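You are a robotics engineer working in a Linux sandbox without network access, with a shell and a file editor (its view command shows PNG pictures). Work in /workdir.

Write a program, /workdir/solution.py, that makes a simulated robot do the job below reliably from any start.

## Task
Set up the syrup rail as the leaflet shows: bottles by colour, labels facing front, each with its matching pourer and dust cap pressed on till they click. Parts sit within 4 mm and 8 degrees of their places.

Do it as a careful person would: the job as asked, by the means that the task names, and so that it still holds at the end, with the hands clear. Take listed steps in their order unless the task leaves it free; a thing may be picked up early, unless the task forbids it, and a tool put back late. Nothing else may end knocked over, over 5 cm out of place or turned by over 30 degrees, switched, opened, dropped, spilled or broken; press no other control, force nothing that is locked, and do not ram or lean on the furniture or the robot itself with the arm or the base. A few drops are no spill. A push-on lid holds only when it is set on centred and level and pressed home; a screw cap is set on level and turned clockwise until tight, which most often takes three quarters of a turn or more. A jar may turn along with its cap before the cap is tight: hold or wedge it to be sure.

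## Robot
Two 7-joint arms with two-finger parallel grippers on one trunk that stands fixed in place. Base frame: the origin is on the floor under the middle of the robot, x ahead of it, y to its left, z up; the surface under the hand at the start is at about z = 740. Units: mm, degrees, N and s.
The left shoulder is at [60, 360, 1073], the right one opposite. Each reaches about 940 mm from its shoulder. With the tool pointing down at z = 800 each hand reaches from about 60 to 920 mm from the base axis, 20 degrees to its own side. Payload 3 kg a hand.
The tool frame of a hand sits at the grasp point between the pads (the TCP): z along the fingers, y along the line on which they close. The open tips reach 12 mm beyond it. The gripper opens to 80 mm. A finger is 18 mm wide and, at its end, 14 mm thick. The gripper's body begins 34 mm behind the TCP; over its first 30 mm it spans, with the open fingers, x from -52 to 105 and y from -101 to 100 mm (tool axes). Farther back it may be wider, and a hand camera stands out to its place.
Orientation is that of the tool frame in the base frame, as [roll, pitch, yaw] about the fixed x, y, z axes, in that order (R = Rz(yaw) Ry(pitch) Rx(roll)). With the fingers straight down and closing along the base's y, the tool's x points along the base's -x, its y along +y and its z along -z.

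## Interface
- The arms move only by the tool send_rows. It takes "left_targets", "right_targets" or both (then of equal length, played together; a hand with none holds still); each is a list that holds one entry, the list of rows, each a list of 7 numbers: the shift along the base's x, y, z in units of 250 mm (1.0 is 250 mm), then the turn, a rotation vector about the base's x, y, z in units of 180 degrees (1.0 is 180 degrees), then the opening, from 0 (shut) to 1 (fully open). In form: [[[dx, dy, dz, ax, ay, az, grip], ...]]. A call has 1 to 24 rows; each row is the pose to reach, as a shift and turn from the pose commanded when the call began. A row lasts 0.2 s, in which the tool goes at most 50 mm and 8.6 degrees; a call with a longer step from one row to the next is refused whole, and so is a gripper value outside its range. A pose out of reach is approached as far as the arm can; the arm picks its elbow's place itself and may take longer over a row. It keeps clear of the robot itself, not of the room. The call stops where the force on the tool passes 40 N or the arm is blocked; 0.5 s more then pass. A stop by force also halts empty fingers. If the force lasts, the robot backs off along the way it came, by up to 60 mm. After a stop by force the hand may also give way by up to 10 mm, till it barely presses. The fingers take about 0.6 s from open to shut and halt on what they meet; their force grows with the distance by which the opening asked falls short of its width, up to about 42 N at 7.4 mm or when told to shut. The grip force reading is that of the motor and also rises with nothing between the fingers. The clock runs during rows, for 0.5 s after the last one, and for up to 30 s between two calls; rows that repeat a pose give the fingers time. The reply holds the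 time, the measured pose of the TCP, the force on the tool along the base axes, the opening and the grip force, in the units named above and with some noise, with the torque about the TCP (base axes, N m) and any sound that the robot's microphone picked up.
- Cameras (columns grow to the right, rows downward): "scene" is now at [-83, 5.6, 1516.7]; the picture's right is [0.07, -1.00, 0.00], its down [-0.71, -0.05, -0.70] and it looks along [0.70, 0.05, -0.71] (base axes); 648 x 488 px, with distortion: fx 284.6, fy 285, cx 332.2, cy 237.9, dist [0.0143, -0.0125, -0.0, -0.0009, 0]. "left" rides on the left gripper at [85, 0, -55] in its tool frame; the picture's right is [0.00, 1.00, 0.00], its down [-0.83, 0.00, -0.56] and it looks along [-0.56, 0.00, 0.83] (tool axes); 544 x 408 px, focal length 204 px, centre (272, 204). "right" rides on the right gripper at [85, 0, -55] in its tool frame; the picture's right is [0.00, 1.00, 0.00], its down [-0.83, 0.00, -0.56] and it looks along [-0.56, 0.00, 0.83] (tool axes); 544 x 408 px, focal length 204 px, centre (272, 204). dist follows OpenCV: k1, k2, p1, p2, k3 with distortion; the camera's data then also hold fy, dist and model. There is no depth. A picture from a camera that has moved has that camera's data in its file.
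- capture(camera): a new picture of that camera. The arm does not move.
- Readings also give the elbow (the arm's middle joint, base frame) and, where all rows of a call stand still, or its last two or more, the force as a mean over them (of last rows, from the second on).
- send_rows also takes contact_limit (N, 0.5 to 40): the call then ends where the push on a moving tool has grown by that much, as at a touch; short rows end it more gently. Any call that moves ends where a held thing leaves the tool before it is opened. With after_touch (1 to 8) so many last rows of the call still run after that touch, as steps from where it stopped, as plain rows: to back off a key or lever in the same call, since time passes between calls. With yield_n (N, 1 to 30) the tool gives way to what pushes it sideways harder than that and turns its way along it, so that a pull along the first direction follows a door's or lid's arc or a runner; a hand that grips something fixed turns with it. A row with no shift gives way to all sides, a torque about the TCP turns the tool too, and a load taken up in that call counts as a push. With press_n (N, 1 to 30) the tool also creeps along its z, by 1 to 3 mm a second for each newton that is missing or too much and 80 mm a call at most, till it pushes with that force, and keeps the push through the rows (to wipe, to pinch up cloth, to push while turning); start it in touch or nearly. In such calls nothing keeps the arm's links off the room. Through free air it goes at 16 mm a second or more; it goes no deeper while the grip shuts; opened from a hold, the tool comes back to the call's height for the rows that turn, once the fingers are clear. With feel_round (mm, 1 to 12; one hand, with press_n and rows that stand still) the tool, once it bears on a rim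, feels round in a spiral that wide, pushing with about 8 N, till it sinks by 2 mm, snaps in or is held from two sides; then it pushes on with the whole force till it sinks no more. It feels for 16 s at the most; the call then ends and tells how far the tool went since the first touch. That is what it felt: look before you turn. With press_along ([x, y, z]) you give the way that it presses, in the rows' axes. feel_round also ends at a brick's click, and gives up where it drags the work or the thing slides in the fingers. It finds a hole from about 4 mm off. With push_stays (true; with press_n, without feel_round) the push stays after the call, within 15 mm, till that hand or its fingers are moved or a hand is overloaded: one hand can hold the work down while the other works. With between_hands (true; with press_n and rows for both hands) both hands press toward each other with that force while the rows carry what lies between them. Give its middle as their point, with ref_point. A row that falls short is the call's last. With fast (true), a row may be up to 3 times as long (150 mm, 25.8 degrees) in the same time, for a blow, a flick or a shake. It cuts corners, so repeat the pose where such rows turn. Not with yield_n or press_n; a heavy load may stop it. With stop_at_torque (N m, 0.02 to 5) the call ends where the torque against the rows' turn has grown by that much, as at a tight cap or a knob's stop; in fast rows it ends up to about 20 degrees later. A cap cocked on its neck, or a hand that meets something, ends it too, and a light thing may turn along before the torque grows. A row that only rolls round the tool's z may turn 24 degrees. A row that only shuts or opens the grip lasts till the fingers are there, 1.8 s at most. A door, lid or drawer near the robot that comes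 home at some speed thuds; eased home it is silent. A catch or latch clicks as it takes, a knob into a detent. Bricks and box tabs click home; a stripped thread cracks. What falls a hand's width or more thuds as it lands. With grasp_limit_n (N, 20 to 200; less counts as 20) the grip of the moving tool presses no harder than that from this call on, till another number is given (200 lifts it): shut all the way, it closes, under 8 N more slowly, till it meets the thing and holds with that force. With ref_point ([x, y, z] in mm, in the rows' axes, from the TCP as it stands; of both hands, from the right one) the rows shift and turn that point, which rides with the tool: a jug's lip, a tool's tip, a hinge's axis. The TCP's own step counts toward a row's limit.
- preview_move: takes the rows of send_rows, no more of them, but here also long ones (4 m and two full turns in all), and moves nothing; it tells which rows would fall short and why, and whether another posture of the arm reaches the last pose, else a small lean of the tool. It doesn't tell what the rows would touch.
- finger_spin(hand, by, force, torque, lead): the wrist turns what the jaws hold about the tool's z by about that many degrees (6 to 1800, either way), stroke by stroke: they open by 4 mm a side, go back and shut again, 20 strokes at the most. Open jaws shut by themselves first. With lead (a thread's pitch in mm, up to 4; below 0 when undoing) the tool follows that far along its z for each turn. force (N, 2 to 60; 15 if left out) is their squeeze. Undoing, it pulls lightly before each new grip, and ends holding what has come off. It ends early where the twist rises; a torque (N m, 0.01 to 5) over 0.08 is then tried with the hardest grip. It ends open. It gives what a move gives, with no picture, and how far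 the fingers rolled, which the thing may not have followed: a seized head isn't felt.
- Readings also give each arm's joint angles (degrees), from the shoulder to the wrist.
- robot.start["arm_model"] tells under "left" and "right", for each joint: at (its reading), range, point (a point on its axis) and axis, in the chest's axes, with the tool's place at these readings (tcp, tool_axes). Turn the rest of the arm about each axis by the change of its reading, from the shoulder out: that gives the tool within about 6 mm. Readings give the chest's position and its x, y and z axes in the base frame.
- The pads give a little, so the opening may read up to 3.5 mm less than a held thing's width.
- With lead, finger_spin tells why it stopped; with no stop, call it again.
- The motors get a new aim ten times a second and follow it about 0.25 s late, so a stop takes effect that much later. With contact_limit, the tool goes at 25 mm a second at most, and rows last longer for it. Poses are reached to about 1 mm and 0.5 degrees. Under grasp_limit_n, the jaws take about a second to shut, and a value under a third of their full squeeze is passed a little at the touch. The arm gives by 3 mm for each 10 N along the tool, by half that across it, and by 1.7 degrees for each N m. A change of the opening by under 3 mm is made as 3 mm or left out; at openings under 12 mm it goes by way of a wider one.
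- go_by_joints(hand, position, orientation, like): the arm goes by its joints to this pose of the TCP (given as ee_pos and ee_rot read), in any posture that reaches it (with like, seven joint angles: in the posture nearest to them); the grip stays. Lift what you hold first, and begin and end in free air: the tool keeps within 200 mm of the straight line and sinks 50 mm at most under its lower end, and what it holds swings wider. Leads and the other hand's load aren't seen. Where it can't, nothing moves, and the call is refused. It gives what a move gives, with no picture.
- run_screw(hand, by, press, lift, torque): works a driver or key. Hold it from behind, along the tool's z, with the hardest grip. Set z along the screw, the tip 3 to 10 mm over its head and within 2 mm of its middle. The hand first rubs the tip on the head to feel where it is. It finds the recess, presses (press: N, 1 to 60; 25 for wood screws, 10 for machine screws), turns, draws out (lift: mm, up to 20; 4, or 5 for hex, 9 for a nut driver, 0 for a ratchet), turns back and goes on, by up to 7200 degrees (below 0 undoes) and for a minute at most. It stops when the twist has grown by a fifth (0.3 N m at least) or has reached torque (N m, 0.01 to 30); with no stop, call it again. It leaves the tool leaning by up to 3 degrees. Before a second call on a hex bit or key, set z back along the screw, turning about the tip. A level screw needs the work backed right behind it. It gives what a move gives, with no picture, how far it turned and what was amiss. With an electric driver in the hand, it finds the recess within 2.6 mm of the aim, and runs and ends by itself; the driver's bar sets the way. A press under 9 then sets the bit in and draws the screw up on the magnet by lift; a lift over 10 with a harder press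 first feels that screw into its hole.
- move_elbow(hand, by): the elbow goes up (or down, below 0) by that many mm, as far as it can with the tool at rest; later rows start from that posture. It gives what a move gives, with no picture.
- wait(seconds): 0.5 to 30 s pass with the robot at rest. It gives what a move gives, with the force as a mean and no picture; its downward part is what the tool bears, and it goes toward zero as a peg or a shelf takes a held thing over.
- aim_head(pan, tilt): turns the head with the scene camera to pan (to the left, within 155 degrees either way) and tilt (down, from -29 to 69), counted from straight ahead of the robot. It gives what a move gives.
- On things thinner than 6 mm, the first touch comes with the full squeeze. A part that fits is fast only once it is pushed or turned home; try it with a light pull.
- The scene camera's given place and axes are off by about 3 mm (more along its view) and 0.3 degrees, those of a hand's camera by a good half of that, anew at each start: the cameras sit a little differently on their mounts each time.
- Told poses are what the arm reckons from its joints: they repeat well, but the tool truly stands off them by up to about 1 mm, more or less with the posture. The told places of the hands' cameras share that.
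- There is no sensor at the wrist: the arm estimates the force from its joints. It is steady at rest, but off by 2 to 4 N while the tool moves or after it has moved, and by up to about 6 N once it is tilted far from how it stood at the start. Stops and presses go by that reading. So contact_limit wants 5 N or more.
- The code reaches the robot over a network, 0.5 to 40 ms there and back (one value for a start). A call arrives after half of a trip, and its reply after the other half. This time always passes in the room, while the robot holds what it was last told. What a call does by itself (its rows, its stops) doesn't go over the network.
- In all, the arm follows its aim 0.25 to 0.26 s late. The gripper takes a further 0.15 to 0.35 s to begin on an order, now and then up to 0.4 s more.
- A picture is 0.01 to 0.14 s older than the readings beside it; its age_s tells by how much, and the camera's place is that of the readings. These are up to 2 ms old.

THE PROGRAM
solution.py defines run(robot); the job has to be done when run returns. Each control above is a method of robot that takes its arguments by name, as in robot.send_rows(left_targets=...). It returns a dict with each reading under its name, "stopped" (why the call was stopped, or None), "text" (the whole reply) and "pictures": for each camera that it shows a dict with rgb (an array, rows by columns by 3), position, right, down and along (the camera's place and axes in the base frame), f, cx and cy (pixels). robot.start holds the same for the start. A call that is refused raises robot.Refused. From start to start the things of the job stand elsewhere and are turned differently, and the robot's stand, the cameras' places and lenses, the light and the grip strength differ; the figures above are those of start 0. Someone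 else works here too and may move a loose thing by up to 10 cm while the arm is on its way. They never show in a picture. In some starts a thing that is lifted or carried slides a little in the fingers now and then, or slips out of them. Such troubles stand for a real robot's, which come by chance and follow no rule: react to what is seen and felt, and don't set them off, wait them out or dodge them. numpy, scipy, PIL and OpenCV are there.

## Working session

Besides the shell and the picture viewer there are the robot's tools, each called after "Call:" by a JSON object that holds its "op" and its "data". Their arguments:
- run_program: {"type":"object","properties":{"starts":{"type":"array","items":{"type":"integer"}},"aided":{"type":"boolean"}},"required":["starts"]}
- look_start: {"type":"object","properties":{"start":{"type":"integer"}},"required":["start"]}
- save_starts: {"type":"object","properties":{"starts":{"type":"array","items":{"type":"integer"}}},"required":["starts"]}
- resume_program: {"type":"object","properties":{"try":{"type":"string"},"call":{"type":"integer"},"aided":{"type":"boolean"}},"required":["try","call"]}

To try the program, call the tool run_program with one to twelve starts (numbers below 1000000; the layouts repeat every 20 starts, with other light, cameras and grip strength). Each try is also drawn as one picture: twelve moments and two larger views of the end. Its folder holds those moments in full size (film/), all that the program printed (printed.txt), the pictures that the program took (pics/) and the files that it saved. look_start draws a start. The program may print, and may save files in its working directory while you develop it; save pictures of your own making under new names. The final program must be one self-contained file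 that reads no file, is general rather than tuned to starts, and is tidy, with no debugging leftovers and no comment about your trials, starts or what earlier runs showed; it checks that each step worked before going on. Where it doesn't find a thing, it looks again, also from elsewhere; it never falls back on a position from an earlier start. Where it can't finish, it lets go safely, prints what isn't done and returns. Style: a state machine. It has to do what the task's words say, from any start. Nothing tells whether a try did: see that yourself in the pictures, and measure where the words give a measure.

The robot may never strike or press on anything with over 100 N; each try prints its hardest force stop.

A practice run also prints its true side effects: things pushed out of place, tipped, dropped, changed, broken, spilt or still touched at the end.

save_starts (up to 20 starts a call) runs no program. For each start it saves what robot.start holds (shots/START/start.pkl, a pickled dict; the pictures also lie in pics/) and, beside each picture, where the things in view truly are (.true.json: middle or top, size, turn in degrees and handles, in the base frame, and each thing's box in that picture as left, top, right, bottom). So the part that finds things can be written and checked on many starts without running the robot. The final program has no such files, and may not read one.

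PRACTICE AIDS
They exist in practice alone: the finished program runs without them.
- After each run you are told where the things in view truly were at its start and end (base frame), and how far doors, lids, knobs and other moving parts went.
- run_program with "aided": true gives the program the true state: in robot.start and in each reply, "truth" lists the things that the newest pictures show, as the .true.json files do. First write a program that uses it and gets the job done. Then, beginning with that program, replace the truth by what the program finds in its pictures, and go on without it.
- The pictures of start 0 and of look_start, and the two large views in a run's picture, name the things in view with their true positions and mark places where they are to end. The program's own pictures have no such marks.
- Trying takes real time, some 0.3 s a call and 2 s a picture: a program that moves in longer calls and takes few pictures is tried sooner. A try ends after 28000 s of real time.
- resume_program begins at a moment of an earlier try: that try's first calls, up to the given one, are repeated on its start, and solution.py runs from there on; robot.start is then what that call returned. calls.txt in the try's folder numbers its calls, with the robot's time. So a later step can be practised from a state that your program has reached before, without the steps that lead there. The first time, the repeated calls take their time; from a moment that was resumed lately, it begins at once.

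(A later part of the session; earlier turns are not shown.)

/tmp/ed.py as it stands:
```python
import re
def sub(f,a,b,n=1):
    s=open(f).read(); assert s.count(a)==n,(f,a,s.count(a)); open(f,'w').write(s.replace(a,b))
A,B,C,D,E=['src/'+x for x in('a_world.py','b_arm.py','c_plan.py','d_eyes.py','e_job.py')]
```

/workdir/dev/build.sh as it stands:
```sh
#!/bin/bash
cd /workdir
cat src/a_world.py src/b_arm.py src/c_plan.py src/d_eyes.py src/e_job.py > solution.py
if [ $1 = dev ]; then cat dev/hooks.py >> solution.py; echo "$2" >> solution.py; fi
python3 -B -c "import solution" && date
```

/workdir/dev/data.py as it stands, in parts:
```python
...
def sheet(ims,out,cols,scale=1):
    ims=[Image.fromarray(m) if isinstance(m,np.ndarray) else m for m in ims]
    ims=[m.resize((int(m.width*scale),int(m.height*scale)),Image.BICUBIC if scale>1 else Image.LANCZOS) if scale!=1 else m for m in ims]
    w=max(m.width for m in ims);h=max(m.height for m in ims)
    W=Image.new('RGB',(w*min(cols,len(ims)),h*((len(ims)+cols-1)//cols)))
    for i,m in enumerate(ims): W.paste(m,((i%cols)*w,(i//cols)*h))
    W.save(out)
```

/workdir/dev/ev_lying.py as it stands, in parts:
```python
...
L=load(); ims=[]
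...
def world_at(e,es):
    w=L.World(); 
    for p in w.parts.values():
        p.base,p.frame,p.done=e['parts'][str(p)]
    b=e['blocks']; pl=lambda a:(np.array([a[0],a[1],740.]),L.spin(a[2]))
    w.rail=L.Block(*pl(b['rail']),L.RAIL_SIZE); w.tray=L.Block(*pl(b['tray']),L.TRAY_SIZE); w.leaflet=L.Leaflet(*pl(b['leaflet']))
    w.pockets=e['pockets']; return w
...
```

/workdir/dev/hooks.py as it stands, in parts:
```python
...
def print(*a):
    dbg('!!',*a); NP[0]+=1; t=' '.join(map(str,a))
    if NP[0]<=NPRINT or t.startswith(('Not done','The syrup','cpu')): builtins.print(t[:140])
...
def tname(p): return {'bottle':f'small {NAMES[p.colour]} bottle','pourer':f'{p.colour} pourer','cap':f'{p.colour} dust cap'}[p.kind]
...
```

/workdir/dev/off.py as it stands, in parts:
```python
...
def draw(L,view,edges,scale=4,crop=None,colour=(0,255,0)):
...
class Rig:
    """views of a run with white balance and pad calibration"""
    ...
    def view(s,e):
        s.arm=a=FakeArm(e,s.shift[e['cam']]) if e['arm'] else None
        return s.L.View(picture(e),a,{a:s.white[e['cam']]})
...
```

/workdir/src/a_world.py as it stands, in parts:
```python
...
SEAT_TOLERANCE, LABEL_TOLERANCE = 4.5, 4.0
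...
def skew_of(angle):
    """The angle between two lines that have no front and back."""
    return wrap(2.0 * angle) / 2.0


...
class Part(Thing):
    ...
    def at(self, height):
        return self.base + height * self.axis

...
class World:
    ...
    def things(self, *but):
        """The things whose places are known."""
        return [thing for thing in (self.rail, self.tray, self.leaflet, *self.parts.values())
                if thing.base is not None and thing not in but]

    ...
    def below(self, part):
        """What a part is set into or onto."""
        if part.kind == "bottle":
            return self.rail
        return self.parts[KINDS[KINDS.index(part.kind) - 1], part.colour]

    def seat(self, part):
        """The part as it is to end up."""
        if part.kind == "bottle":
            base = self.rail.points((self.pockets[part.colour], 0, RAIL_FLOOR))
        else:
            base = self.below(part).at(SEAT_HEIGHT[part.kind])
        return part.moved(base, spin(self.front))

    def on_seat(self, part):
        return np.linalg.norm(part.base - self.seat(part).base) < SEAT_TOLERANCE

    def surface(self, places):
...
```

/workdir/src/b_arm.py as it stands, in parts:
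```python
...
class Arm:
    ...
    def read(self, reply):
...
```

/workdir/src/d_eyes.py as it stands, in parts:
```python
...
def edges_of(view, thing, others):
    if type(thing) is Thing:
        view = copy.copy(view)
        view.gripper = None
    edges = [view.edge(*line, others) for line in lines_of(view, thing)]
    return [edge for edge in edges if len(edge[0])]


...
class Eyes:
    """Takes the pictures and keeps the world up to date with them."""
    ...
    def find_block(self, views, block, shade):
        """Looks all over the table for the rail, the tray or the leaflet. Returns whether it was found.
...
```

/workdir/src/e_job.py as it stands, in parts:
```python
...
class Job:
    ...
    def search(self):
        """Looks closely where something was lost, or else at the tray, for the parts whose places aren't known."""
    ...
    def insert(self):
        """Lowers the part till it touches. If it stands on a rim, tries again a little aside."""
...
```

```bash
cd /workdir; cat > /tmp/e.py <<'E'
exec(open('/tmp/ed.py').read())
sub(A,'''        return np.linalg.norm(part.base - self.seat(part).base) < SEAT_TOLERANCE
''','''        return self.below(part).base is not None and np.linalg.norm(part.base - self.seat(part).base) < SEAT_TOLERANCE
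''')
E
python3 /tmp/e.py; cat > dev/ev_refind.py <<'E'
import sys; sys.path.insert(0,'/workdir/dev')
from ev_lying import *
sup=[]; f0=L.fit
def fit(*a,**k):
    r=f0(*a,**k); sup.append(round(r[1],2)); return r
L.fit=fit
for r in sys.argv[1:]:
    rig=Rig(L,r); es=rig.es; k=0
    for i,e in enumerate(es):
        if e['state']=='survey' and e['cam']=='scene' and i>4:
            w=world_at(e,es); t=e['T'].get('syrup rail'); nd=sum(p.done for p in w.parts.values())
            off=np.linalg.norm(w.rail.base[:2]-t['centre'][:2])
            if off<10 and nd<5: continue
            k+=1
            if k>7: break
            views=[rig.view(x) for x in es[i-2:i+1]]; del sup[:]; t0=time.time()
            ok=L.Eyes(None,w).find_block(views,w.rail,'steel')
            print(r[-3:],e['n'],'done',nd,'was off %.0f'%off,ok,'err',(w.rail.base-t['centre'])[:2],'%.1f'%L.skew_of(w.rail.facing-t['yaw']),sup,'%.0fs'%(time.time()-t0),
                  'bottle err %.1f'%max([np.linalg.norm((p.base-e['T'][tname(p)]['centre'])[:2]) for p in w.parts.values() if p.done and tname(p) in e['T']]),flush=True)
E
python3 dev/ev_refind.py runs/022_start13[2-5]
```

```text
132 271 done 6 was off 1 True err [1.36 0.26] -0.0 [np.float64(0.44), np.float64(0.44)] 5s bottle err 1.8
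132 377 done 7 was off 96 True err [-4.34  1.19] -0.5 [np.float64(0.39), np.float64(0.18)] 4s bottle err 7.6
132 386 done 7 was off 96 True err [-0.24  0.24] -1.1 [np.float64(0.4), np.float64(0.2)] 4s bottle err 2.2
132 395 done 7 was off 96 True err [-3.46  0.5 ] 0.0 [np.float64(0.4), np.float64(0.18)] 4s bottle err 7.9
132 404 done 7 was off 96 True err [-0.3  -0.99] -1.2 [np.float64(0.42), np.float64(0.22)] 4s bottle err 3.2
132 444 done 7 was off 40 True err [-4.67  0.71] -0.4 [np.float64(0.39), np.float64(0.26)] 3s bottle err 8.1
132 453 done 7 was off 40 True err [-5.56  1.96] 0.0 [np.float64(0.41), np.float64(0.33)] 4s bottle err 10.1
133 293 done 6 was off 0 True err [-1.23 -1.21] 0.2 [np.float64(0.46), np.float64(0.47)] 4s bottle err 1.0
133 396 done 7 was off 77 True err [-0.77 -0.43] 0.5 [np.float64(0.4), np.float64(0.2)] 4s bottle err 2.0
133 405 done 7 was off 77 True err [-0.31 -0.8 ] 0.2 [np.float64(0.49), np.float64(0.17)] 4s bottle err 1.9
133 414 done 7 was off 77 True err [-0.42  0.59] -0.1 [np.float64(0.4), np.float64(0.18)] 4s bottle err 3.2
133 423 done 7 was off 77 True err [ 0. -0.] 0.8 [np.float64(0.44), np.float64(0.18)] 4s bottle err 3.4
133 432 done 7 was off 77 True err [-0.46 -0.75] 0.3 [np.float64(0.41), np.float64(0.18)] 4s bottle err 1.9
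133 441 done 7 was off 77 True err [-0.08 -0.85] 0.2 [np.float64(0.5), np.float64(0.15)] 4s bottle err 2.1
134 348 done 6 was off 0 True err [-2.31 -0.05] 0.4 [np.float64(0.43), np.float64(0.42)] 4s bottle err 1.3
134 523 done 7 was off 78 True err [ 2.28 -0.72] -0.0 [np.float64(0.47), np.float64(0.29)] 4s bottle err 6.4
134 623 done 9 was off 1 True err [-3.22  0.72] -0.3 [np.float64(0.43), np.float64(0.43)] 5s bottle err 8.6
134 721 done 11 was off 3 True err [ 1.79 -0.91] -0.1 [np.float64(0.49), np.float64(0.49)] 5s bottle err 6.5
135 262 done 6 was off 1 True err [-0.06  2.39] 0.5 [np.float64(0.49), np.float64(0.49)] 5s bottle err 1.6
135 369 done 7 was off 64 True err [-2.63  1.37] 0.2 [np.float64(0.39), np.float64(0.22)] 3s bottle err 4.9
135 378 done 7 was off 64 True err [0.69 1.69] 0.8 [np.float64(0.4), np.float64(0.22)] 4s bottle err 2.8
135 387 done 7 was off 64 True err [-2.36 -0.67] 0.3 [np.float64(0.41), np.float64(0.23)] 3s bottle err 5.2
135 396 done 7 was off 64 True err [-0.04  1.99] 0.4 [np.float64(0.42), np.float64(0.25)] 4s bottle err 1.9
135 405 done 7 was off 64 True err [-2.36  0.21] 0.4 [np.float64(0.37), np.float64(0.19)] 3s bottle err 4.6
135 414 done 7 was off 64 True err [0.45 1.76] 0.6 [np.float64(0.39), np.float64(0.22)] 4s bottle err 2.0
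```

```bash
cd /workdir; dev/build.sh dev "MOVE={'bottle':.35,'pourer':.25,'cap':.25}; MOVE_BLOCKS=[('other',1),('rail',0),('tray',6),('rail',8),('other',11),('rail',12)]; STUCK=1; SEED=2; NPRINT=0"
```

```text
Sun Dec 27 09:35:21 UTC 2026
```

Call:
{"op": "run_program", "data": {"starts": [132,133,135,136], "aided": true}}

```text
start 132: the program ran to its end; ended at 1736 s after 1154 calls; force stops 0; side effects: none; picture: runs/023_start132/film.png
truly, at the start (base frame, mm): syrup rail middle [716.0, 108.0, 762.0], turned -101.0 degrees; small grenadine bottle middle [548.0, 250.0, 824.0], turned -84.0 degrees; small mint bottle middle [796.0, 446.0, 824.0], turned -126.0 degrees; small banana bottle middle [856.0, 303.0, 824.0], turned -42.0 degrees; small curacao bottle middle [455.0, 314.0, 824.0], turned -35.0 degrees; small violet bottle middle [584.0, 471.0, 824.0], turned -38.0 degrees; red pourer middle [660.0, -152.0, 780.0], turned -87.0 degrees; red dust cap middle [560.0, -220.0, 777.0], turned -87.0 degrees; green pourer middle [505.0, -161.0, 780.0], turned -87.0 degrees; green dust cap middle [716.0, -211.0, 777.0], turned -87.0 degrees; yellow pourer middle [712.0, -149.0, 780.0], turned -87.0 degrees; yellow dust cap middle [508.0, -223.0, 777.0], turned -87.0 degrees; blue pourer middle [557.0, -158.0, 780.0], turned -87.0 degrees; blue dust cap middle [612.0, -217.0, 777.0], turned -87.0 degrees; purple pourer middle [609.0, -155.0, 780.0], turned -87.0 degrees; purple dust cap middle [664.0, -214.0, 777.0], turned -87.0 degrees
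truly, at the end (base frame, mm): syrup rail middle [715.0, 108.0, 762.0], turned -102.0 degrees; small grenadine bottle middle [548.0, 250.0, 824.0], turned -84.0 degrees; small mint bottle middle [796.0, 446.0, 824.0], turned -126.0 degrees; small banana bottle middle [856.0, 303.0, 824.0], turned -42.0 degrees; small curacao bottle middle [819.0, 1.0, 766.0], turned -105.0 degrees; small violet bottle middle [584.0, 471.0, 824.0], turned -38.0 degrees; red pourer middle [660.0, -152.0, 780.0], turned -87.0 degrees; red dust cap middle [560.0, -220.0, 777.0], turned -87.0 degrees; green pourer middle [505.0, -161.0, 780.0], turned -87.0 degrees; green dust cap middle [716.0, -211.0, 777.0], turned -87.0 degrees; yellow pourer middle [712.0, -149.0, 780.0], turned -87.0 degrees; yellow dust cap middle [508.0, -223.0, 777.0], turned -87.0 degrees; blue pourer middle [557.0, -158.0, 780.0], turned -87.0 degrees; blue dust cap middle [612.0, -217.0, 777.0], turned -87.0 degrees; purple pourer middle [609.0, -155.0, 780.0], turned -87.0 degrees; purple dust cap middle [664.0, -214.0, 777.0], turned -87.0 degrees
Not done: red bottle, green bottle, yellow bottle, blue bottle, purple bottle, red pourer, green pourer, yellow pourer, blue pourer, purple 
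cpu 215 s, 245 pictures

start 133: the program ran to its end; ended at 1582 s after 1151 calls; force stops 0; side effects: none; picture: runs/023_start133/film.png
truly, at the start (base frame, mm): syrup rail middle [612.0, 82.0, 762.0], turned 171.0 degrees; small grenadine bottle middle [642.0, 204.0, 824.0], turned -86.0 degrees; small mint bottle middle [757.0, 345.0, 824.0], turned -114.0 degrees; small banana bottle middle [849.0, 178.0, 824.0], turned -93.0 degrees; small curacao bottle middle [531.0, 196.0, 824.0], turned -113.0 degrees; small violet bottle middle [631.0, 330.0, 824.0], turned -78.0 degrees; red pourer middle [566.0, -168.0, 780.0], turned -88.0 degrees; red dust cap middle [464.0, -233.0, 777.0], turned -88.0 degrees; green pourer middle [410.0, -173.0, 780.0], turned -88.0 degrees; green dust cap middle [620.0, -228.0, 777.0], turned -88.0 degrees; yellow pourer middle [618.0, -166.0, 780.0], turned -88.0 degrees; yellow dust cap middle [412.0, -235.0, 777.0], turned -88.0 degrees; blue pourer middle [462.0, -171.0, 780.0], turned -88.0 degrees; blue dust cap middle [516.0, -232.0, 777.0], turned -88.0 degrees; purple pourer middle [514.0, -170.0, 780.0], turned -88.0 degrees; purple dust cap middle [568.0, -230.0, 777.0], turned -88.0 degrees
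truly, at the end (base frame, mm): syrup rail middle [612.0, 82.0, 762.0], turned 171.0 degrees; small grenadine bottle middle [741.0, -19.0, 824.0], turned 172.0 degrees; small banana bottle middle [849.0, 178.0, 824.0], turned -93.0 degrees; small curacao bottle middle [531.0, 196.0, 824.0], turned -113.0 degrees; small violet bottle middle [631.0, 330.0, 824.0], turned -78.0 degrees; red pourer middle [566.0, -168.0, 780.0], turned -88.0 degrees; red dust cap middle [464.0, -233.0, 777.0], turned -88.0 degrees; green pourer middle [410.0, -173.0, 780.0], turned -88.0 degrees; green dust cap middle [620.0, -228.0, 777.0], turned -88.0 degrees; yellow pourer middle [618.0, -166.0, 780.0], turned -88.0 degrees; yellow dust cap middle [412.0, -235.0, 777.0], turned -88.0 degrees; blue pourer middle [462.0, -171.0, 780.0], turned -88.0 degrees; blue dust cap middle [516.0, -232.0, 777.0], turned -88.0 degrees; purple pourer middle [514.0, -170.0, 780.0], turned -88.0 degrees; purple dust cap middle [568.0, -230.0, 777.0], turned -88.0 degrees; drying block middle [515.0, -200.0, 758.0], turned -88.0 degrees
Not done: red bottle, green bottle, yellow bottle, blue bottle, purple bottle, red pourer, green pourer, yellow pourer, blue pourer, purple 
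cpu 192 s, 248 pictures

start 135: the program ran to its end; ended at 1900 s after 1260 calls; force stops 0; side effects: none; picture: runs/023_start135/film.png
truly, at the start (base frame, mm): syrup rail middle [703.0, 141.0, 762.0], turned 96.0 degrees; small grenadine bottle middle [589.0, 276.0, 824.0], turned -68.0 degrees; small mint bottle middle [767.0, 509.0, 824.0], turned -126.0 degrees; small banana bottle middle [656.0, 401.0, 824.0], turned -48.0 degrees; small curacao bottle middle [570.0, 373.0, 824.0], turned -112.0 degrees; small violet bottle middle [632.0, 502.0, 824.0], turned -25.0 degrees; red pourer middle [699.0, -158.0, 780.0], turned -109.0 degrees; red dust cap middle [580.0, -183.0, 777.0], turned -109.0 degrees; green pourer middle [551.0, -107.0, 780.0], turned -109.0 degrees; green dust cap middle [727.0, -234.0, 777.0], turned -109.0 degrees; yellow pourer middle [748.0, -175.0, 780.0], turned -109.0 degrees; yellow dust cap middle [531.0, -166.0, 777.0], turned -109.0 degrees; blue pourer middle [600.0, -124.0, 780.0], turned -109.0 degrees; blue dust cap middle [629.0, -200.0, 777.0], turned -109.0 degrees; purple pourer middle [649.0, -141.0, 780.0], turned -109.0 degrees; purple dust cap middle [678.0, -217.0, 777.0], turned -109.0 degrees
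truly, at the end (base frame, mm): syrup rail middle [703.0, 141.0, 762.0], turned 96.0 degrees; small grenadine bottle middle [797.0, 33.0, 824.0], turned 96.0 degrees; small mint bottle middle [767.0, 509.0, 824.0], turned -126.0 degrees; small banana bottle middle [656.0, 401.0, 824.0], turned -48.0 degrees; small curacao bottle middle [570.0, 373.0, 824.0], turned -112.0 degrees; small violet bottle middle [632.0, 502.0, 824.0], turned -25.0 degrees; red pourer middle [699.0, -158.0, 780.0], turned -109.0 degrees; red dust cap middle [580.0, -183.0, 777.0], turned -109.0 degrees; green pourer middle [551.0, -107.0, 780.0], turned -109.0 degrees; green dust cap middle [727.0, -234.0, 777.0], turned -109.0 degrees; yellow pourer middle [748.0, -175.0, 780.0], turned -109.0 degrees; yellow dust cap middle [531.0, -166.0, 777.0], turned -109.0 degrees; blue pourer middle [600.0, -124.0, 780.0], turned -109.0 degrees; blue dust cap middle [629.0, -200.0, 777.0], turned -109.0 degrees; purple pourer middle [649.0, -141.0, 780.0], turned -109.0 degrees; purple dust cap middle [678.0, -217.0, 777.0], turned -109.0 degrees
Not done: red bottle, green bottle, yellow bottle, blue bottle, purple bottle, red pourer, green pourer, yellow pourer, blue pourer, purple 
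cpu 169 s, 243 pictures

start 136: the program ran to its end; ended at 2279 s after 1331 calls; force stops 0; side effects: none; picture: runs/023_start136/film.png
truly, at the start (base frame, mm): syrup rail middle [745.0, 167.0, 762.0], turned 2.0 degrees; small grenadine bottle middle [557.0, 275.0, 824.0], turned -62.0 degrees; small mint bottle middle [682.0, 487.0, 824.0], turned -113.0 degrees; small banana bottle middle [758.0, 311.0, 824.0], turned -92.0 degrees; small curacao bottle middle [418.0, 324.0, 824.0], turned 131.0 degrees; small violet bottle middle [559.0, 370.0, 824.0], turned 49.0 degrees; red pourer middle [605.0, -90.0, 780.0], turned -82.0 degrees; red dust cap middle [510.0, -166.0, 777.0], turned -82.0 degrees; green pourer middle [450.0, -111.0, 780.0], turned -82.0 degrees; green dust cap middle [665.0, -145.0, 777.0], turned -82.0 degrees; yellow pourer middle [656.0, -83.0, 780.0], turned -82.0 degrees; yellow dust cap middle [459.0, -173.0, 777.0], turned -82.0 degrees; blue pourer middle [502.0, -104.0, 780.0], turned -82.0 degrees; blue dust cap middle [562.0, -159.0, 777.0], turned -82.0 degrees; purple pourer middle [553.0, -97.0, 780.0], turned -82.0 degrees; purple dust cap middle [613.0, -152.0, 777.0], turned -82.0 degrees
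truly, at the end (base frame, mm): syrup rail middle [745.0, 167.0, 762.0], turned 2.0 degrees; small grenadine bottle middle [605.0, 161.0, 830.0], turned 2.0 degrees; small mint bottle middle [676.0, 163.0, 830.0], turned 2.0 degrees; small banana bottle middle [746.0, 166.0, 830.0], turned 2.0 degrees; small curacao bottle middle [816.0, 169.0, 830.0], turned 2.0 degrees; small violet bottle middle [884.0, 171.0, 830.0], turned 2.0 degrees; red pourer middle [606.0, -91.0, 780.0], turned -82.0 degrees; red dust cap middle [511.0, -166.0, 777.0], turned -82.0 degrees; green pourer middle [676.0, 163.0, 930.0], turned -50.0 degrees; green dust cap middle [676.0, 163.0, 960.0], turned -68.0 degrees; yellow pourer middle [746.0, 166.0, 930.0], turned -65.0 degrees; yellow dust cap middle [746.0, 166.0, 960.0], turned -67.0 degrees; blue pourer middle [816.0, 169.0, 930.0], turned -65.0 degrees; blue dust cap middle [816.0, 169.0, 960.0], turned -112.0 degrees; purple pourer middle [884.0, 171.0, 930.0], turned 115.0 degrees; purple dust cap middle [884.0, 171.0, 960.0], turned -106.0 degrees
Not done: red pourer, red cap
cpu 662 s, 299 pictures
```

```bash
cd /workdir; for s in 132 133 135 136; do echo == $s; grep -n '^!!\|Block' runs/023_start$s/debug.txt | sed 's/  */ /g' | cut -c1-125 | head -22; done; grep -n '^!!' runs/023_start136/debug.txt | cut -c1-120 | tail -32
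```

```text
== 132
14: locate True Block [714.5 108.7 740. ] 78.0 d None s 0.49
15: locate True Block [ 610.6 -182.8 740. ] -176.8 d None s 0.51
31: locate True Block [716.9 107.7 740. ] 78.8 d [ 2.5 -1. 0. ] s 0.65
37: locate True Block [715.4 107.8 740. ] 78.4 d [-1.5 0.1 0. ] s 0.53
59:!! INJECTED no way to rest
67:!! INJECTED belief shift rail [41. -4.6 0. ]
90: locate False Block [756.4 103.2 740. ] -101.6 d [0. 0. 0.] s 0.14
91:!! carry, blue bottle: its place is not where it was
138: locate False Block [756.4 103.2 740. ] -101.6 d [0. 0. 0.] s 0.15
139:!! carry, blue bottle: its place is not where it was
182: locate False Block [756.4 103.2 740. ] -101.6 d [0. 0. 0.] s 0.16
183:!! carry, blue bottle: its place is not where it was
226: locate False Block [756.4 103.2 740. ] -101.6 d [0. 0. 0.] s 0.15
227:!! carry, blue bottle: its place is not where it was
270: locate False Block [756.4 103.2 740. ] -101.6 d [0. 0. 0.] s 0.15
271:!! carry, blue bottle: its place is not where it was
314: locate False Block [756.4 103.2 740. ] -101.6 d [0. 0. 0.] s 0.15
315:!! carry, blue bottle: its place is not where it was
358: locate False Block [756.4 103.2 740. ] -101.6 d [0. 0. 0.] s 0.15
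359:!! carry, blue bottle: its place is not where it was
402: locate False Block [756.4 103.2 740. ] -101.6 d [0. 0. 0.] s 0.16
403:!! carry, blue bottle: its place is not where it was
== 133
14: locate True Block [611. 81.3 740. ] 171.1 d None s 0.54
15: locate True Block [ 515.2 -199.6 740. ] -178.1 d None s 0.50
31: locate True Block [611.5 82.2 740. ] 171.1 d [0.5 0.9 0. ] s 0.58
52:!! INJECTED belief shift red bottle [ -2.4 -18.6 0. ]
53:!! INJECTED belief shift rail [-10.5 -78.8 0. ]
98: locate False Block [601. 3.4 740. ] 171.1 d [0. 0. 0.] s 0.20
99:!! carry, red bottle: its place is not where it was
142: locate False Block [601. 3.4 740. ] 171.1 d [0. 0. 0.] s 0.19
143:!! carry, red bottle: its place is not where it was
186: locate False Block [601. 3.4 740. ] 171.1 d [0. 0. 0.] s 0.20
187:!! carry, red bottle: its place is not where it was
230: locate False Block [601. 3.4 740. ] 171.1 d [0. 0. 0.] s 0.20
231:!! carry, red bottle: its place is not where it was
274: locate False Block [601. 3.4 740. ] 171.1 d [0. 0. 0.] s 0.20
275:!! carry, red bottle: its place is not where it was
318: locate False Block [601. 3.4 740. ] 171.1 d [0. 0. 0.] s 0.20
319:!! carry, red bottle: its place is not where it was
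362: locate False Block [601. 3.4 740. ] 171.1 d [0. 0. 0.] s 0.19
363:!! carry, red bottle: its place is not where it was
406: locate False Block [601. 3.4 740. ] 171.1 d [0. 0. 0.] s 0.19
407:!! carry, red bottle: its place is not where it was
451: locate False Block [601. 3.4 740. ] 171.1 d [0. 0. 0.] s 0.20
== 135
14: locate True Block [700.4 140.7 740. ] 96.3 d None s 0.47
15: locate True Block [ 637.7 -167.9 740. ] 160.9 d None s 0.47
31: locate True Block [703.4 140.6 740. ] 96.3 d [ 3.1 -0.1 0. ] s 0.66
53:!! INJECTED belief shift rail [77.9 32. 0. ]
75: locate False Block [781.4 172.6 740. ] 96.3 d [0. 0. 0.] s 0.20
76:!! carry, red bottle: its place is not where it was
124: locate False Block [781.4 172.6 740. ] 96.3 d [0. 0. 0.] s 0.19
125:!! carry, red bottle: its place is not where it was
173: locate False Block [781.4 172.6 740. ] 96.3 d [0. 0. 0.] s 0.19
174:!! carry, red bottle: its place is not where it was
222: locate False Block [781.4 172.6 740. ] 96.3 d [0. 0. 0.] s 0.20
223:!! carry, red bottle: its place is not where it was
269: locate False Block [781.4 172.6 740. ] 96.3 d [0. 0. 0.] s 0.19
270:!! carry, red bottle: its place is not where it was
315: locate False Block [781.4 172.6 740. ] 96.3 d [0. 0. 0.] s 0.18
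316:!! carry, red bottle: its place is not where it was
361: locate False Block [781.4 172.6 740. ] 96.3 d [0. 0. 0.] s 0.19
362:!! carry, red bottle: its place is not where it was
407: locate False Block [781.4 172.6 740. ] 96.3 d [0. 0. 0.] s 0.19
408:!! carry, red bottle: its place is not where it was
453: locate False Block [781.4 172.6 740. ] 96.3 d [0. 0. 0.] s 0.20
454:!! carry, red bottle: its place is not where it was
== 136
14: locate True Block [742.5 164.8 740. ] 2.3 d None s 0.46
15: locate True Block [ 557.6 -128.3 740. ] 7.6 d None s 0.48
31: locate True Block [744.5 165. 740. ] 2.5 d [2. 0.3 0. ] s 0.57
48:!! INJECTED no way to rest
56:!! INJECTED belief shift purple bottle [ 7.9 -6.8 0. ]
57:!! INJECTED belief shift rail [33.4 11.4 0. ]
108: locate False Block [777.9 176.4 740. ] 2.5 d [0. 0. 0.] s 0.21
109:!! carry, purple bottle: its place is not where it was
155: locate False Block [777.9 176.4 740. ] 2.5 d [0. 0. 0.] s 0.26
156:!! carry, purple bottle: its place is not where it was
202: locate False Block [777.9 176.4 740. ] 2.5 d [0. 0. 0.] s 0.22
203:!! carry, purple bottle: its place is not where it was
246: locate False Block [777.9 176.4 740. ] 2.5 d [0. 0. 0.] s 0.24
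247:!! carry, purple bottle: its place is not where it was
290: locate False Block [777.9 176.4 740. ] 2.5 d [0. 0. 0.] s 0.22
291:!! carry, purple bottle: its place is not where it was
334: locate False Block [777.9 176.4 740. ] 2.5 d [0. 0. 0.] s 0.27
335:!! carry, purple bottle: its place is not where it was
378: locate False Block [777.9 176.4 740. ] 2.5 d [0. 0. 0.] s 0.23
379:!! carry, purple bottle: its place is not where it was
422: locate False Block [777.9 176.4 740. ] 2.5 d [0. 0. 0.] s 0.24
423:!! carry, purple bottle: its place is not where it was
467:!! carry, purple bottle: its place is not where it was
511:!! carry, purple bottle: its place is not where it was
555:!! carry, purple bottle: its place is not where it was
599:!! carry, purple bottle: its place is not where it was
643:!! carry, purple bottle: its place is not where it was
687:!! carry, purple bottle: its place is not where it was
731:!! carry, purple bottle: its place is not where it was
775:!! carry, purple bottle: its place is not where it was
819:!! carry, purple bottle: its place is not where it was
916:!! INJECTED belief shift blue bottle [43.2 18.2  0. ]
917:!! INJECTED belief shift red bottle [ -6.8 -34.6   0. ]
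926:!! approach, blue bottle: not where it was
1014:!! INJECTED belief shift yellow bottle [83.7 50.4  0. ]
1021:!! approach, yellow bottle: not where it was
1106:!! INJECTED belief shift green bottle [-59.2 -59.1   0. ]
1113:!! approach, green bottle: not where it was
1276:!! INJECTED belief shift tray [-29.7  70.8   0. ]
1284:!! approach, blue pourer: not where it was
1409:!! INJECTED belief shift green pourer [-38.8   5.4   0. ]
1410:!! INJECTED belief shift rail [-23.1   2.8   0. ]
1417:!! approach, green pourer: not where it was
1493:!! INJECTED belief shift red pourer [-66.5  25.7   0. ]
1528:!! grasp, purple cap: touched something on the way down
1564:!! carry, purple cap: its place is not where it was
1585:!! verify, purple cap: not where it was set down
1735:!! insert, purple cap: it does not go in
1842:!! INJECTED belief shift red cap [-98.2  11.    0. ]
1850:!! approach, yellow cap: the red cap is not where it was
1929:!! INJECTED belief shift rail [39.1 17.5  0. ]
1950:!! carry, green cap: its place is not where it was
2041:!! Not done: red pourer, red cap
2042:!! cpu 662 s, 299 pictures
```

```bash
cd /workdir; sed -n '1488,1640p' runs/023_start136/debug.txt | grep -v 'picture\|move [lr]\|absent \[\]' | sed 's/  */ /g; s/ q \[[^]]*\]//' | cut -c1-150 | uniq
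```

```text
 #954 send l [610.1 -68.8 884.4] F [ 0.3 -0.1 -2.1] gap 79.9
 locate True red pourer [604.9 -90.5 764. ] 0.0 d [1. 0.2 0. ] ERR [-0.1 -0.5 -0.2] s 0.31 0.11 0.08 0.08 0.11 0.13 0.09 0.10 0.03 0.10 0.07 0.08 0.02
 [choose]
!! INJECTED belief shift red pourer [-66.5 25.7 0. ]
 [plan]
 [choose]
 [plan]
 [choose]
 [plan]
 [choose]
 [plan]
 [choose]
 [plan]
 [choose]
 [plan]
 [choose]
 [plan]
 [choose]
 [plan]
 [choose]
 [examine]
 #958 send l [ 614.7 -148.8 853.8] F [ 0.9 -0.5 -1.9] gap 79.9
 #961 send l [ 618.9 -153.7 854.2] F [ 1.2 -0.6 -1.8] gap 79.9
 locate True purple cap [ 613.3 -151.7 764. ] 0.0 d [-1.2 1.6 0. ] ERR [0.3 0.3 0. ] s 0.38 0.14 0.16 0.16 0.17 0.19 0.16 0.16 0.19 0.19 0.17 0.19 0.1
 [choose]
 [plan]
 #965 send l [ 613. -151.6 826.4] F [-0.6 -0.9 -2.1] gap 79.9
#966 t=1655 purple cap left pick [ 613.3 -151.7 781.5 -195. -25. ] az -178 cost 36 
 #967 send l [ 613.1 -151.6 826.2] F [-0.7 -0.9 -2.1] gap 34.0
 locate True purple cap [ 613.3 -151.9 764. ] 0.0 d [ 0. -0.2 0. ] ERR [0.3 0.1 0. ] s 0.25
 [grasp]
 #969 send l [ 613.1 -151.6 826.2] F [-0.6 -0.9 -2.1] gap 34.0
 #970 send l [ 613.2 -151.5 788.6] F [-1.5 -0.6 -2.2] gap 34.0 touch
!! grasp, purple cap: touched something on the way down
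 [recover]
 #971 send l [ 613.3 -151.5 788.7] F [-1.5 -0.7 -2.2] gap 34.0
 #972 send l [ 613. -151.2 828.6] F [-0.1 -0.8 -1.8] gap 34.0
 #973 send l [ 613.2 -152.1 833.8] F [-0.7 -0.3 -2.1] gap 34.0
 locate True purple cap [ 613.3 -151.6 764. ] 0.0 d [-0.1 0.2 0. ] ERR [0.3 0.4 0. ] s 0.24
 [choose]
 [examine]
 #976 send l [ 617.5 -152.9 854.8] F [ 0.5 -1.2 -1.4] gap 34.0
 #977 send l [ 617.9 -152.9 854.8] F [ 0.6 -1. -1.6] gap 79.9
 #980 send l [ 614.8 -148.2 854.7] F [ 0.9 -0.2 -1.2] gap 79.9
 locate True purple cap [ 613.3 -151.9 764. ] 0.0 d [-0. -0.2 0. ] ERR [0.3 0.1 0. ] s 0.39 0.14 0.18 0.18 0.20 0.20 0.16 0.16 0.21 0.21 0.21 0.20 0.2
 [choose]
 [plan]
 #983 send l [ 613.8 -151.7 826.4] F [ 0.6 -0.1 -1. ] gap 79.9
#984 t=1676 purple cap left pick [ 613.3 -151.9 781.5 -150. -25. ] az -178 cost 36 
 #985 send l [ 613.2 -152.1 826.2] F [ 0.7 -0.2 -1.5] gap 33.7
 locate True purple cap [ 613.1 -152. 764. ] 0.0 d [-0.2 -0.2 0. ] ERR [ 0.1 -0. 0. ] s 0.24
 [grasp]
 #987 send l [ 613.2 -152.1 826.2] F [ 0.7 -0.3 -1.3] gap 33.7
 #988 send l [ 612.7 -151.7 781.1] F [1.4 0.2 0.2] gap 33.7
 #989 send l [ 612.7 -151.8 781.1] F [1.4 0.1 0.3] gap 14.4
 #990 send l [ 613.2 -152.1 826.8] F [ 1.1 -0.6 -1.8] gap 14.4
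 locate_in_hand True purple cap [ 613.4 -152. 809.7] 0.0 d [0. 0. 0.] ERR [ 0.4 0. -0.3] s 0.29 0.29 0.29 0.29 0.29 0.25 0.17 0.17
 [carry]
 #993 send l [ 884.7 172. 1008.8] F [-0.4 -0.3 -1. ] gap 14.4
 locate_in_hand True purple cap [905.7 173.1 972.8] -27.6 d [ 20.7 1.1 -18.9] ERR [ 20.6 1.1 -19.2] tilt 1 est 0 s 0.13 0.13 0.13 0.13 0.13 0.14 0.36 
 locate False purple pourer [885.3 171.9 914. ] -87.8 d [0. 0. 0.] ERR [-0.7 -0.1 -0.2] s 0.00
!! carry, purple cap: its place is not where it was
 [recover]
 #995 send l [ 885.1 171.7 1048.8] F [ 0. -0.2 -2.4] gap 14.4
 #996 send l [ 885. 171.9 1054. ] F [-0.2 -0.3 -2.5] gap 14.4
 [carry]
 #998 send l [ 594.8 -162.4 844.7] F [ 0.4 0.5 -2. ] gap 14.4
 locate_in_hand True purple cap [ 576.6 -171.3 799.7] -0.1 d [-36.2 -19.6 -8.9] ERR [-18.4 -9.4 -28.3] tilt 1 est 0 s 0.00 0.04 0.05 0.23 0.05 0.00 0.
 #1001 send l [ 631. -142.2 853.6] F [ 0.2 -0.6 -0.6] gap 14.4
 locate_in_hand True purple cap [ 612.8 -151.1 808.6] -0.1 d [0. 0. 0.] ERR [-18.2 -9.2 -27.4] tilt 1 est 0 s 0.24 0.25 0.25 0.24 0.23 0.20 0.18 0.18
 [insert]
 #1003 send l [ 631. -142.6 832.2] F [-0.1 0.6 -1.2] gap 14.4
 #1004 send l [ 630.9 -142.8 800.5] F [ 0.5 0.6 -1.2] gap 14.4
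 [release]
 #1005 send l [ 630.9 -142.8 800.5] F [ 0.6 0.6 -1.2] gap 33.7
 #1006 send l [ 631.6 -143. 840.1] F [ 0.7 -0.6 -1.7] gap 33.7
 #1007 send l [ 630.4 -142.3 845.1] F [ 0.6 -0.6 -1.7] gap 33.7
 [verify]
 locate False purple cap [ 612.7 -151.7 764. ] -0.1 d [0. 0. 0.] ERR [-33.3 5.3 5. ] tilt 89 est 0 s 0.00
!! verify, purple cap: not where it was set down
 [recover]
 [choose]
 [survey]
 #1010 send l [ 399.3 560.1 1159.9] F [ 0.9 -1.1 -1.4] gap 33.7
 #1012 send l [ 399.2 560.1 1160. ] F [ 0. -0.3 0.1] gap 79.9
 #1013 send l [ 600.2 300.1 1130. ] F [ 0.7 -1.1 -1.1] gap 79.9
 #1015 send l [ 399.7 560.4 1160. ] F [ 0.2 -0.3 -1.3] gap 79.9
 #1016 send r [ 399.7 -560. 1160.2] F [-1.1 1. 0.9] gap 79.9
 #1017 send r [ 599.4 -299.6 1130. ] F [-0.1 -0.3 1.3] gap 79.9
 #1019 send r [ 399.5 -559.9 1159.8] F [-1.6 1.7 1.1] gap 79.9
 locate True Block [743.5 165.1 740. ] 2.2 d [1.3 0.2 0. ] s 0.42 0.42
 locate True Block [ 557.5 -127.7 740. ] 7.8 d [0.8 0.1 0. ] s 0.54 0.54
 locate True Leaflet [ 787.8 -190.3 740. ] 6.3 d [-0.9 0.3 0. ] s 0.63 0.63
 absent ['red pourer'] s 
 [search]
 #1022 send r [ 671.2 -210.5 973.4] F [-0.9 1.4 0.8] gap 79.9
 locate True red pourer [605.2 -91.2 764. ] 0.0 d None ERR [ 0.2 -1.2 -0.2] s 0.35 0.13 0.14 0.16 0.16 0.15 0.17 0.17 0.17 0.14 0.14 0.13 0.14 0.14 0.
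 locate True purple pourer [884.4 170.4 914. ] 0.0 d None ERR [-1.6 -1.6 -0.2] s 0.39 0.20 0.09 0.16 0.14 0.16 0.17 0.18 0.17 0.17 0.16 0.17 0.13 0.17
 locate True purple cap [ 634.9 -150.8 771.8] -29.9 d None ERR [ 0.1 -0.3 0. ] tilt 89 est 89 s 0.35 0.49 0.47 0.40 0.48 0.49 0.49 0.49 0.49 0.48 0.47
 [choose]
 [examine]
 #1025 send r [ 400. -559.8 1160.2] F [-1.8 1.5 1.4] gap 79.9
 #1027 send l [ 841.9 195.3 1024.6] F [-0.4 -0.5 -1.4] gap 79.9
 #1030 send l [ 802.6 123.4 1065.1] F [ 0.8 0.6 -2.2] gap 79.9
 locate True purple pourer [885.8 172.4 914. ] 0.0 d [1.5 1.9 0. ] ERR [-0.2 0.4 -0.2] s 0.40 0.11 0.13 0.12 0.14 0.15 0.15 0.19 0.19 0.15 0.19 0.13 0
 [choose]
 [examine]
 #1033 send l [ 624.6 -169.9 845.7] F [ 0.9 -1.1 -1.2] gap 79.9
 #1036 send l [ 644.3 -153.1 850.7] F [ 0.6 -1.2 -0.6] gap 79.9
 locate True purple cap [ 634.5 -150.9 771.8] -28.2 d [-0.3 -0.1 0. ] ERR [-0. -0.1 0. ] tilt 89 est 89 s 0.16 0.16 0.39 0.39 0.19 0.19 0.17 0.38 0.38
 [choose]
 [plan]
 #1039 send l [ 650.2 -159.3 823.2] F [ 0.7 -0.8 -1.6] gap 79.9
#1041 t=1807 purple cap left pick [ 649.9 -159.2 778.2 -178.2 -1.2] az 107 cost 124 
 #1042 send l [ 650.2 -158.9 823.2] F [ 0.7 -0.9 -0.9] gap 34.4
 locate True purple cap [ 634.7 -150.4 771.8] -28.5 d [0.2 0.6 0. ] ERR [0.1 0.4 0. ] tilt 89 est 89 s 0.38
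 [grasp]
 #1044 send l [ 650.1 -159. 823.5] F [ 0.9 -1. -1.2] gap 34.4
 #1045 send l [ 650.1 -158.3 778.1] F [-0.3 -1.2 -1.2] gap 34.4
 #1046 send l [ 650.1 -158.3 778.3] F [-0.6 -0.8 -1.2] gap 15.2
 #1047 send l [ 649.8 -158.3 823.1] F [ 1.1 -1.2 -2.6] gap 15.2
 locate_in_hand True purple cap [ 632.3 -158.8 816.5] 1.5 d [0. 0. 0.] ERR [ 5.3 -0.4 -0.2] tilt 90 est 89 s 0.24 0.24 0.24 0.23 0.23 0.14 0.06 0.06
```

```bash
cd /workdir; python3 - <<'E'
import glob,re,numpy as np
vec=lambda s:np.array(list(map(float,s.split())))
for f in sorted(glob.glob('runs/0*/debug.txt')):
    if int(f[5:8])<14: continue
    prev=''
    for l in open(f):
        m=re.search(r'locate_in_hand (\w+) (\w+ \w+) \[.*?\] \S+ d \[(.*?)\] ERR \[(.*?)\](.*) s (.*)',l)
        if m:
            d,e=vec(m[3]),vec(m[4])
            if (np.linalg.norm(d)>0 or np.linalg.norm(e)>3.5) and (m[2]!=prev or np.linalg.norm(d)>0):
                s=vec(m[6]); print(f[5:17],m[1][0],m[2],'d',d,'err',e,re.sub(r'yaw \S+','',m[5]).strip(),'kept %.2f best %.2f'%(s[0],s[1:].max())); prev=m[2]
E
```

```text
014_start0/d T green cap d [-1.7 -0.3 -3.1] err [-2.5 -0.2 -3.3]  kept 0.24 best 0.31
014_start8/d T blue pourer d [-1.  -0.5 -4.9] err [-1.  -0.2  0.3]  kept 0.26 best 0.52
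014_start8/d T green cap d [-0.8  0.  -2.6] err [-1.3  0.5 -2.3]  kept 0.33 best 0.37
015_start109 T purple cap d [ 1.9 -0.5 -2. ] err [ 1.  -0.7 -2.2]  kept 0.28 best 0.36
015_start109 T green cap d [ 1.6 -1.  -2.6] err [ 1.  -1.  -2.8]  kept 0.30 best 0.40
015_start110 T green cap d [-1.2 -0.5 -2.6] err [-0.9 -0.9 -2.9]  kept 0.33 best 0.38
015_start112 T yellow pourer d [ 1.  -0.4 -4.1] err [ 0.6 -0.8  1.1] tilt 1 kept 0.25 best 0.50
015_start114 T green cap d [-1.7 -0.1 -2. ] err [-2.2  1.8 -1.8]  kept 0.31 best 0.35
016_start121 T red cap d [0. 0. 0.] err [-2.9  0.7  4.4] tilt 89 kept 0.19 best 0.28
016_start122 T blue cap d [ 16.8 -16.6 -11.8] err [ 8.5 -8.9 -6.7] tilt 89 kept 0.13 best 0.26
016_start123 T red pourer d [-0.3 -0.2 -3.7] err [-0.4 -0.2 -0.1]  kept 0.26 best 0.45
016_start124 T yellow cap d [-3.9  4.1  0.8] err [-3.7  4.2  4.8] tilt 97 kept 0.15 best 0.35
019_start129 T green pourer d [ 0.4 -0.1 -4.3] err [ 0.  -0.3  0.4]  kept 0.33 best 0.59
020_start126 T green cap d [-0.6 -0.7 -2.9] err [0.7 2.6 1.2] tilt 1 est 1 kept 0.10 best 0.23
020_start127 T blue bottle d [0. 0. 0.] err [ 2.3 -3.2 23.8] tilt 71 est 90 kept 0.28 best 0.31
020_start127 T blue bottle d [ 3.  -4.  -4.3] err [ 4.7 -5.1 10.8] tilt 78 est 90 kept 0.32 best 0.38
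020_start127 T blue bottle d [ -0.3 -10.3 -11.9] err [ -0.8  23.1 -25.4] tilt 29 est 0 kept 0.25 best 0.30
020_start127 T blue bottle d [ -0.7 -11.6 -22.6] err [ -0.6  21.6 -26.4] tilt 30 est 0 kept 0.30 best 0.39
020_start127 T blue bottle d [ 0.5 -1.9 -1.8] err [ 0.1 -3.1 13.1] tilt 79 est 90 kept 0.33 best 0.37
020_start127 T purple bottle d [ 1.4  1.1 -2.8] err [ 0.5  0.1 -0.6]  kept 0.22 best 0.37
020_start127 T red bottle d [0. 0. 0.] err [-4.   0.7 23.7] tilt 72 est 90 kept 0.27 best 0.31
020_start127 T red bottle d [-0.6 -2.  -3.5] err [-0.5 29.8 -9.6] tilt 24 est 0 kept 0.23 best 0.27
020_start127 T red bottle d [ 0.3 -5.  -4.7] err [ 0.4 -6.1 11.4] tilt 77 est 90 kept 0.30 best 0.37
020_start127 T red bottle d [ 0.5 -2.1 -1.6] err [ 0.9 -5.8 23.8] tilt 70 est 90 kept 0.29 best 0.34
020_start127 T red bottle d [  0.1 -10.4 -24.5] err [ -0.3  17.5 -26.7] tilt 26 est 0 kept 0.32 best 0.38
020_start127 T red bottle d [  0.8 -12.4 -11.7] err [  1.  -17.3  16.1] tilt 69 est 90 kept 0.26 best 0.37
020_start127 T red bottle d [  0.3  -7.1 -10. ] err [ -0.8  19.5 -31.5] tilt 29 est 0 kept 0.31 best 0.35
020_start127 T red bottle d [ 0.5 -4.1 -3.8] err [ 0.2 -4.5 10.6] tilt 79 est 90 kept 0.33 best 0.39
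020_start127 T red bottle d [  0.1 -11.4 -15.3] err [ -0.7  19.2 -26.7] tilt 27 est 0 kept 0.30 best 0.35
020_start127 T yellow pourer d [-0.1 -0.4  3.1] err [-0.3 -0.5  2.8] tilt 3 est 0 kept 0.32 best 0.49
020_start127 T yellow pourer d [-0.7 -0.9  3.9] err [-1.7 -0.3  5. ] tilt 4 est 0 kept 0.27 best 0.42
020_start127 T green pourer d [0. 0. 0.] err [-1.7  2.4  2.8] tilt 1 est 0 kept 0.20 best 0.21
020_start127 T green pourer d [  7.2   3.2 -33. ] err [  6.9   3.2 -15.7] tilt 41 est 90 kept 0.14 best 0.25
020_start129 T red bottle d [ 4.1 -1.  -9.3] err [ 8.6 -3.1 18.1] tilt 69 est 90 kept 0.27 best 0.30
020_start129 T red bottle d [ -0.5  -6.1 -15.9] err [  0.4  21.5 -27.2] tilt 30 est 0 kept 0.24 best 0.30
020_start129 T red bottle d [ -0.3 -11.3 -10.2] err [  0.1 -15.7  16.7] tilt 69 est 90 kept 0.24 best 0.31
020_start129 T red bottle d [  1.2  -2.1 -16.8] err [  1.3  15.8 -27.7] tilt 25 est 0 kept 0.22 best 0.32
020_start129 T red bottle d [ -0.  -12.  -10.5] err [  0.5 -17.   17. ] tilt 69 est 90 kept 0.25 best 0.32
020_start129 T red bottle d [ -0.  -12.7 -10.3] err [  0.5 -17.9  15.4] tilt 69 est 90 kept 0.24 best 0.30
020_start129 T red bottle d [ -1.4   0.7 -15.6] err [  2.6  14.5 -27.3] tilt 23 est 0 kept 0.20 best 0.33
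020_start129 T red bottle d [-1.1 -3.6 -4.2] err [-0.3 -5.5 10.2] tilt 79 est 90 kept 0.26 best 0.33
020_start129 T red bottle d [ -1.9  -5.9 -20.9] err [  4.   19.8 -25.1] tilt 26 est 1 kept 0.30 best 0.38
020_start129 T purple pourer d [-3.9  2.7 -2.4] err [-0.6  0.8 -0.4] tilt 91 est 90 kept 0.19 best 0.26
020_start129 T purple pourer d [-11.9   3.2 -20.7] err [-14.2   3.6  -3. ] tilt 26 est 90 kept 0.08 best 0.17
020_start129 T blue pourer d [-0.6 -0.5  3.6] err [-0.2 -1.3  3.5] tilt 3 est 0 kept 0.26 best 0.40
020_start129 T purple pourer d [-25.7  28.  -22. ] err [-21.9  23.5 -22.1] tilt 88 est 90 kept 0.15 best 0.22
020_start129 T purple pourer d [ -4.7   3.3 -16.9] err [ -8.6 -18.8 -48.2] tilt 2 est 0 kept 0.10 best 0.22
020_start130 T blue pourer d [-1.6  0.   6.1] err [-1.7  0.8  4.6] tilt 3 est 0 kept 0.28 best 0.47
020_start130 T blue pourer d [-1.3  0.3  4.8] err [-1.5  1.2  5.4] tilt 3 est 0 kept 0.29 best 0.50
020_start130 T blue pourer d [-1.6 -0.6  5.7] err [-1.9 -1.1  5.1] tilt 3 est 0 kept 0.27 best 0.39
020_start130 T blue pourer d [-1.1 -0.6  5.8] err [-2.3 -1.3  4. ] tilt 3 est 0 kept 0.27 best 0.37
020_start130 T red pourer d [ -9.2  28.6 -14.9] err [ -8.6  27.9 -14. ] tilt 94 est 90 kept 0.21 best 0.29
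020_start130 T red pourer d [  8.3   0.4 -37.1] err [ 23.2   1.5 -65.4] tilt 4 est 0 kept 0.14 best 0.19
020_start130 T red pourer d [  4.  -14.5  -1.1] err [-15.   48.6 -24.1] tilt 93 est 90 kept 0.16 best 0.26
020_start130 T red pourer d [-1.1 -0.2  4.6] err [-2.  -0.1  5.5] tilt 4 est 0 kept 0.29 best 0.45
020_start130 T red pourer d [-1.2 -0.1  5.1] err [-2.   0.5  4.2] tilt 3 est 0 kept 0.28 best 0.46
022_start132 T red pourer d [ 4.2 -1.2 -1.9] err [ 2.3 -1.4 -0.6] tilt 92 est 93 kept 0.20 best 0.28
022_start134 T red pourer d [-3.8 -1.2  7.7] err [-3.6 -1.1  5.2] tilt 9 est 0 kept 0.19 best 0.31
023_start136 T purple cap d [ 20.7   1.1 -18.9] err [ 20.6   1.1 -19.2] tilt 1 est 0 kept 0.13 best 0.36
023_start136 T purple cap d [-36.2 -19.6  -8.9] err [-18.4  -9.4 -28.3] tilt 1 est 0 kept 0.00 best 0.23
```

```bash
cd /workdir; cat > /tmp/t.py <<'E'
import sys; sys.path.insert(0,'/workdir/dev')
from ev_lying import *
rig=Rig(L,'runs/023_start136'); es=rig.es; ims=[]
for n in (991,994):
    e=[x for x in es if x['n']==n][0]; w=world_at(e,es); v=rig.view(e); b=w.parts['cap','purple']
    ims+=[draw(L,v,[(b.at(13)[None],[[0,0]],'x')],scale=5,crop=(520,620)),draw(L,v,L.edges_of(v,b,w.things(b)),scale=5,crop=(520,620))]
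sheet(ims[1:],'v/slide136.png',3,0.8)
E
python3 /tmp/t.py
```

```text
(no output)
```

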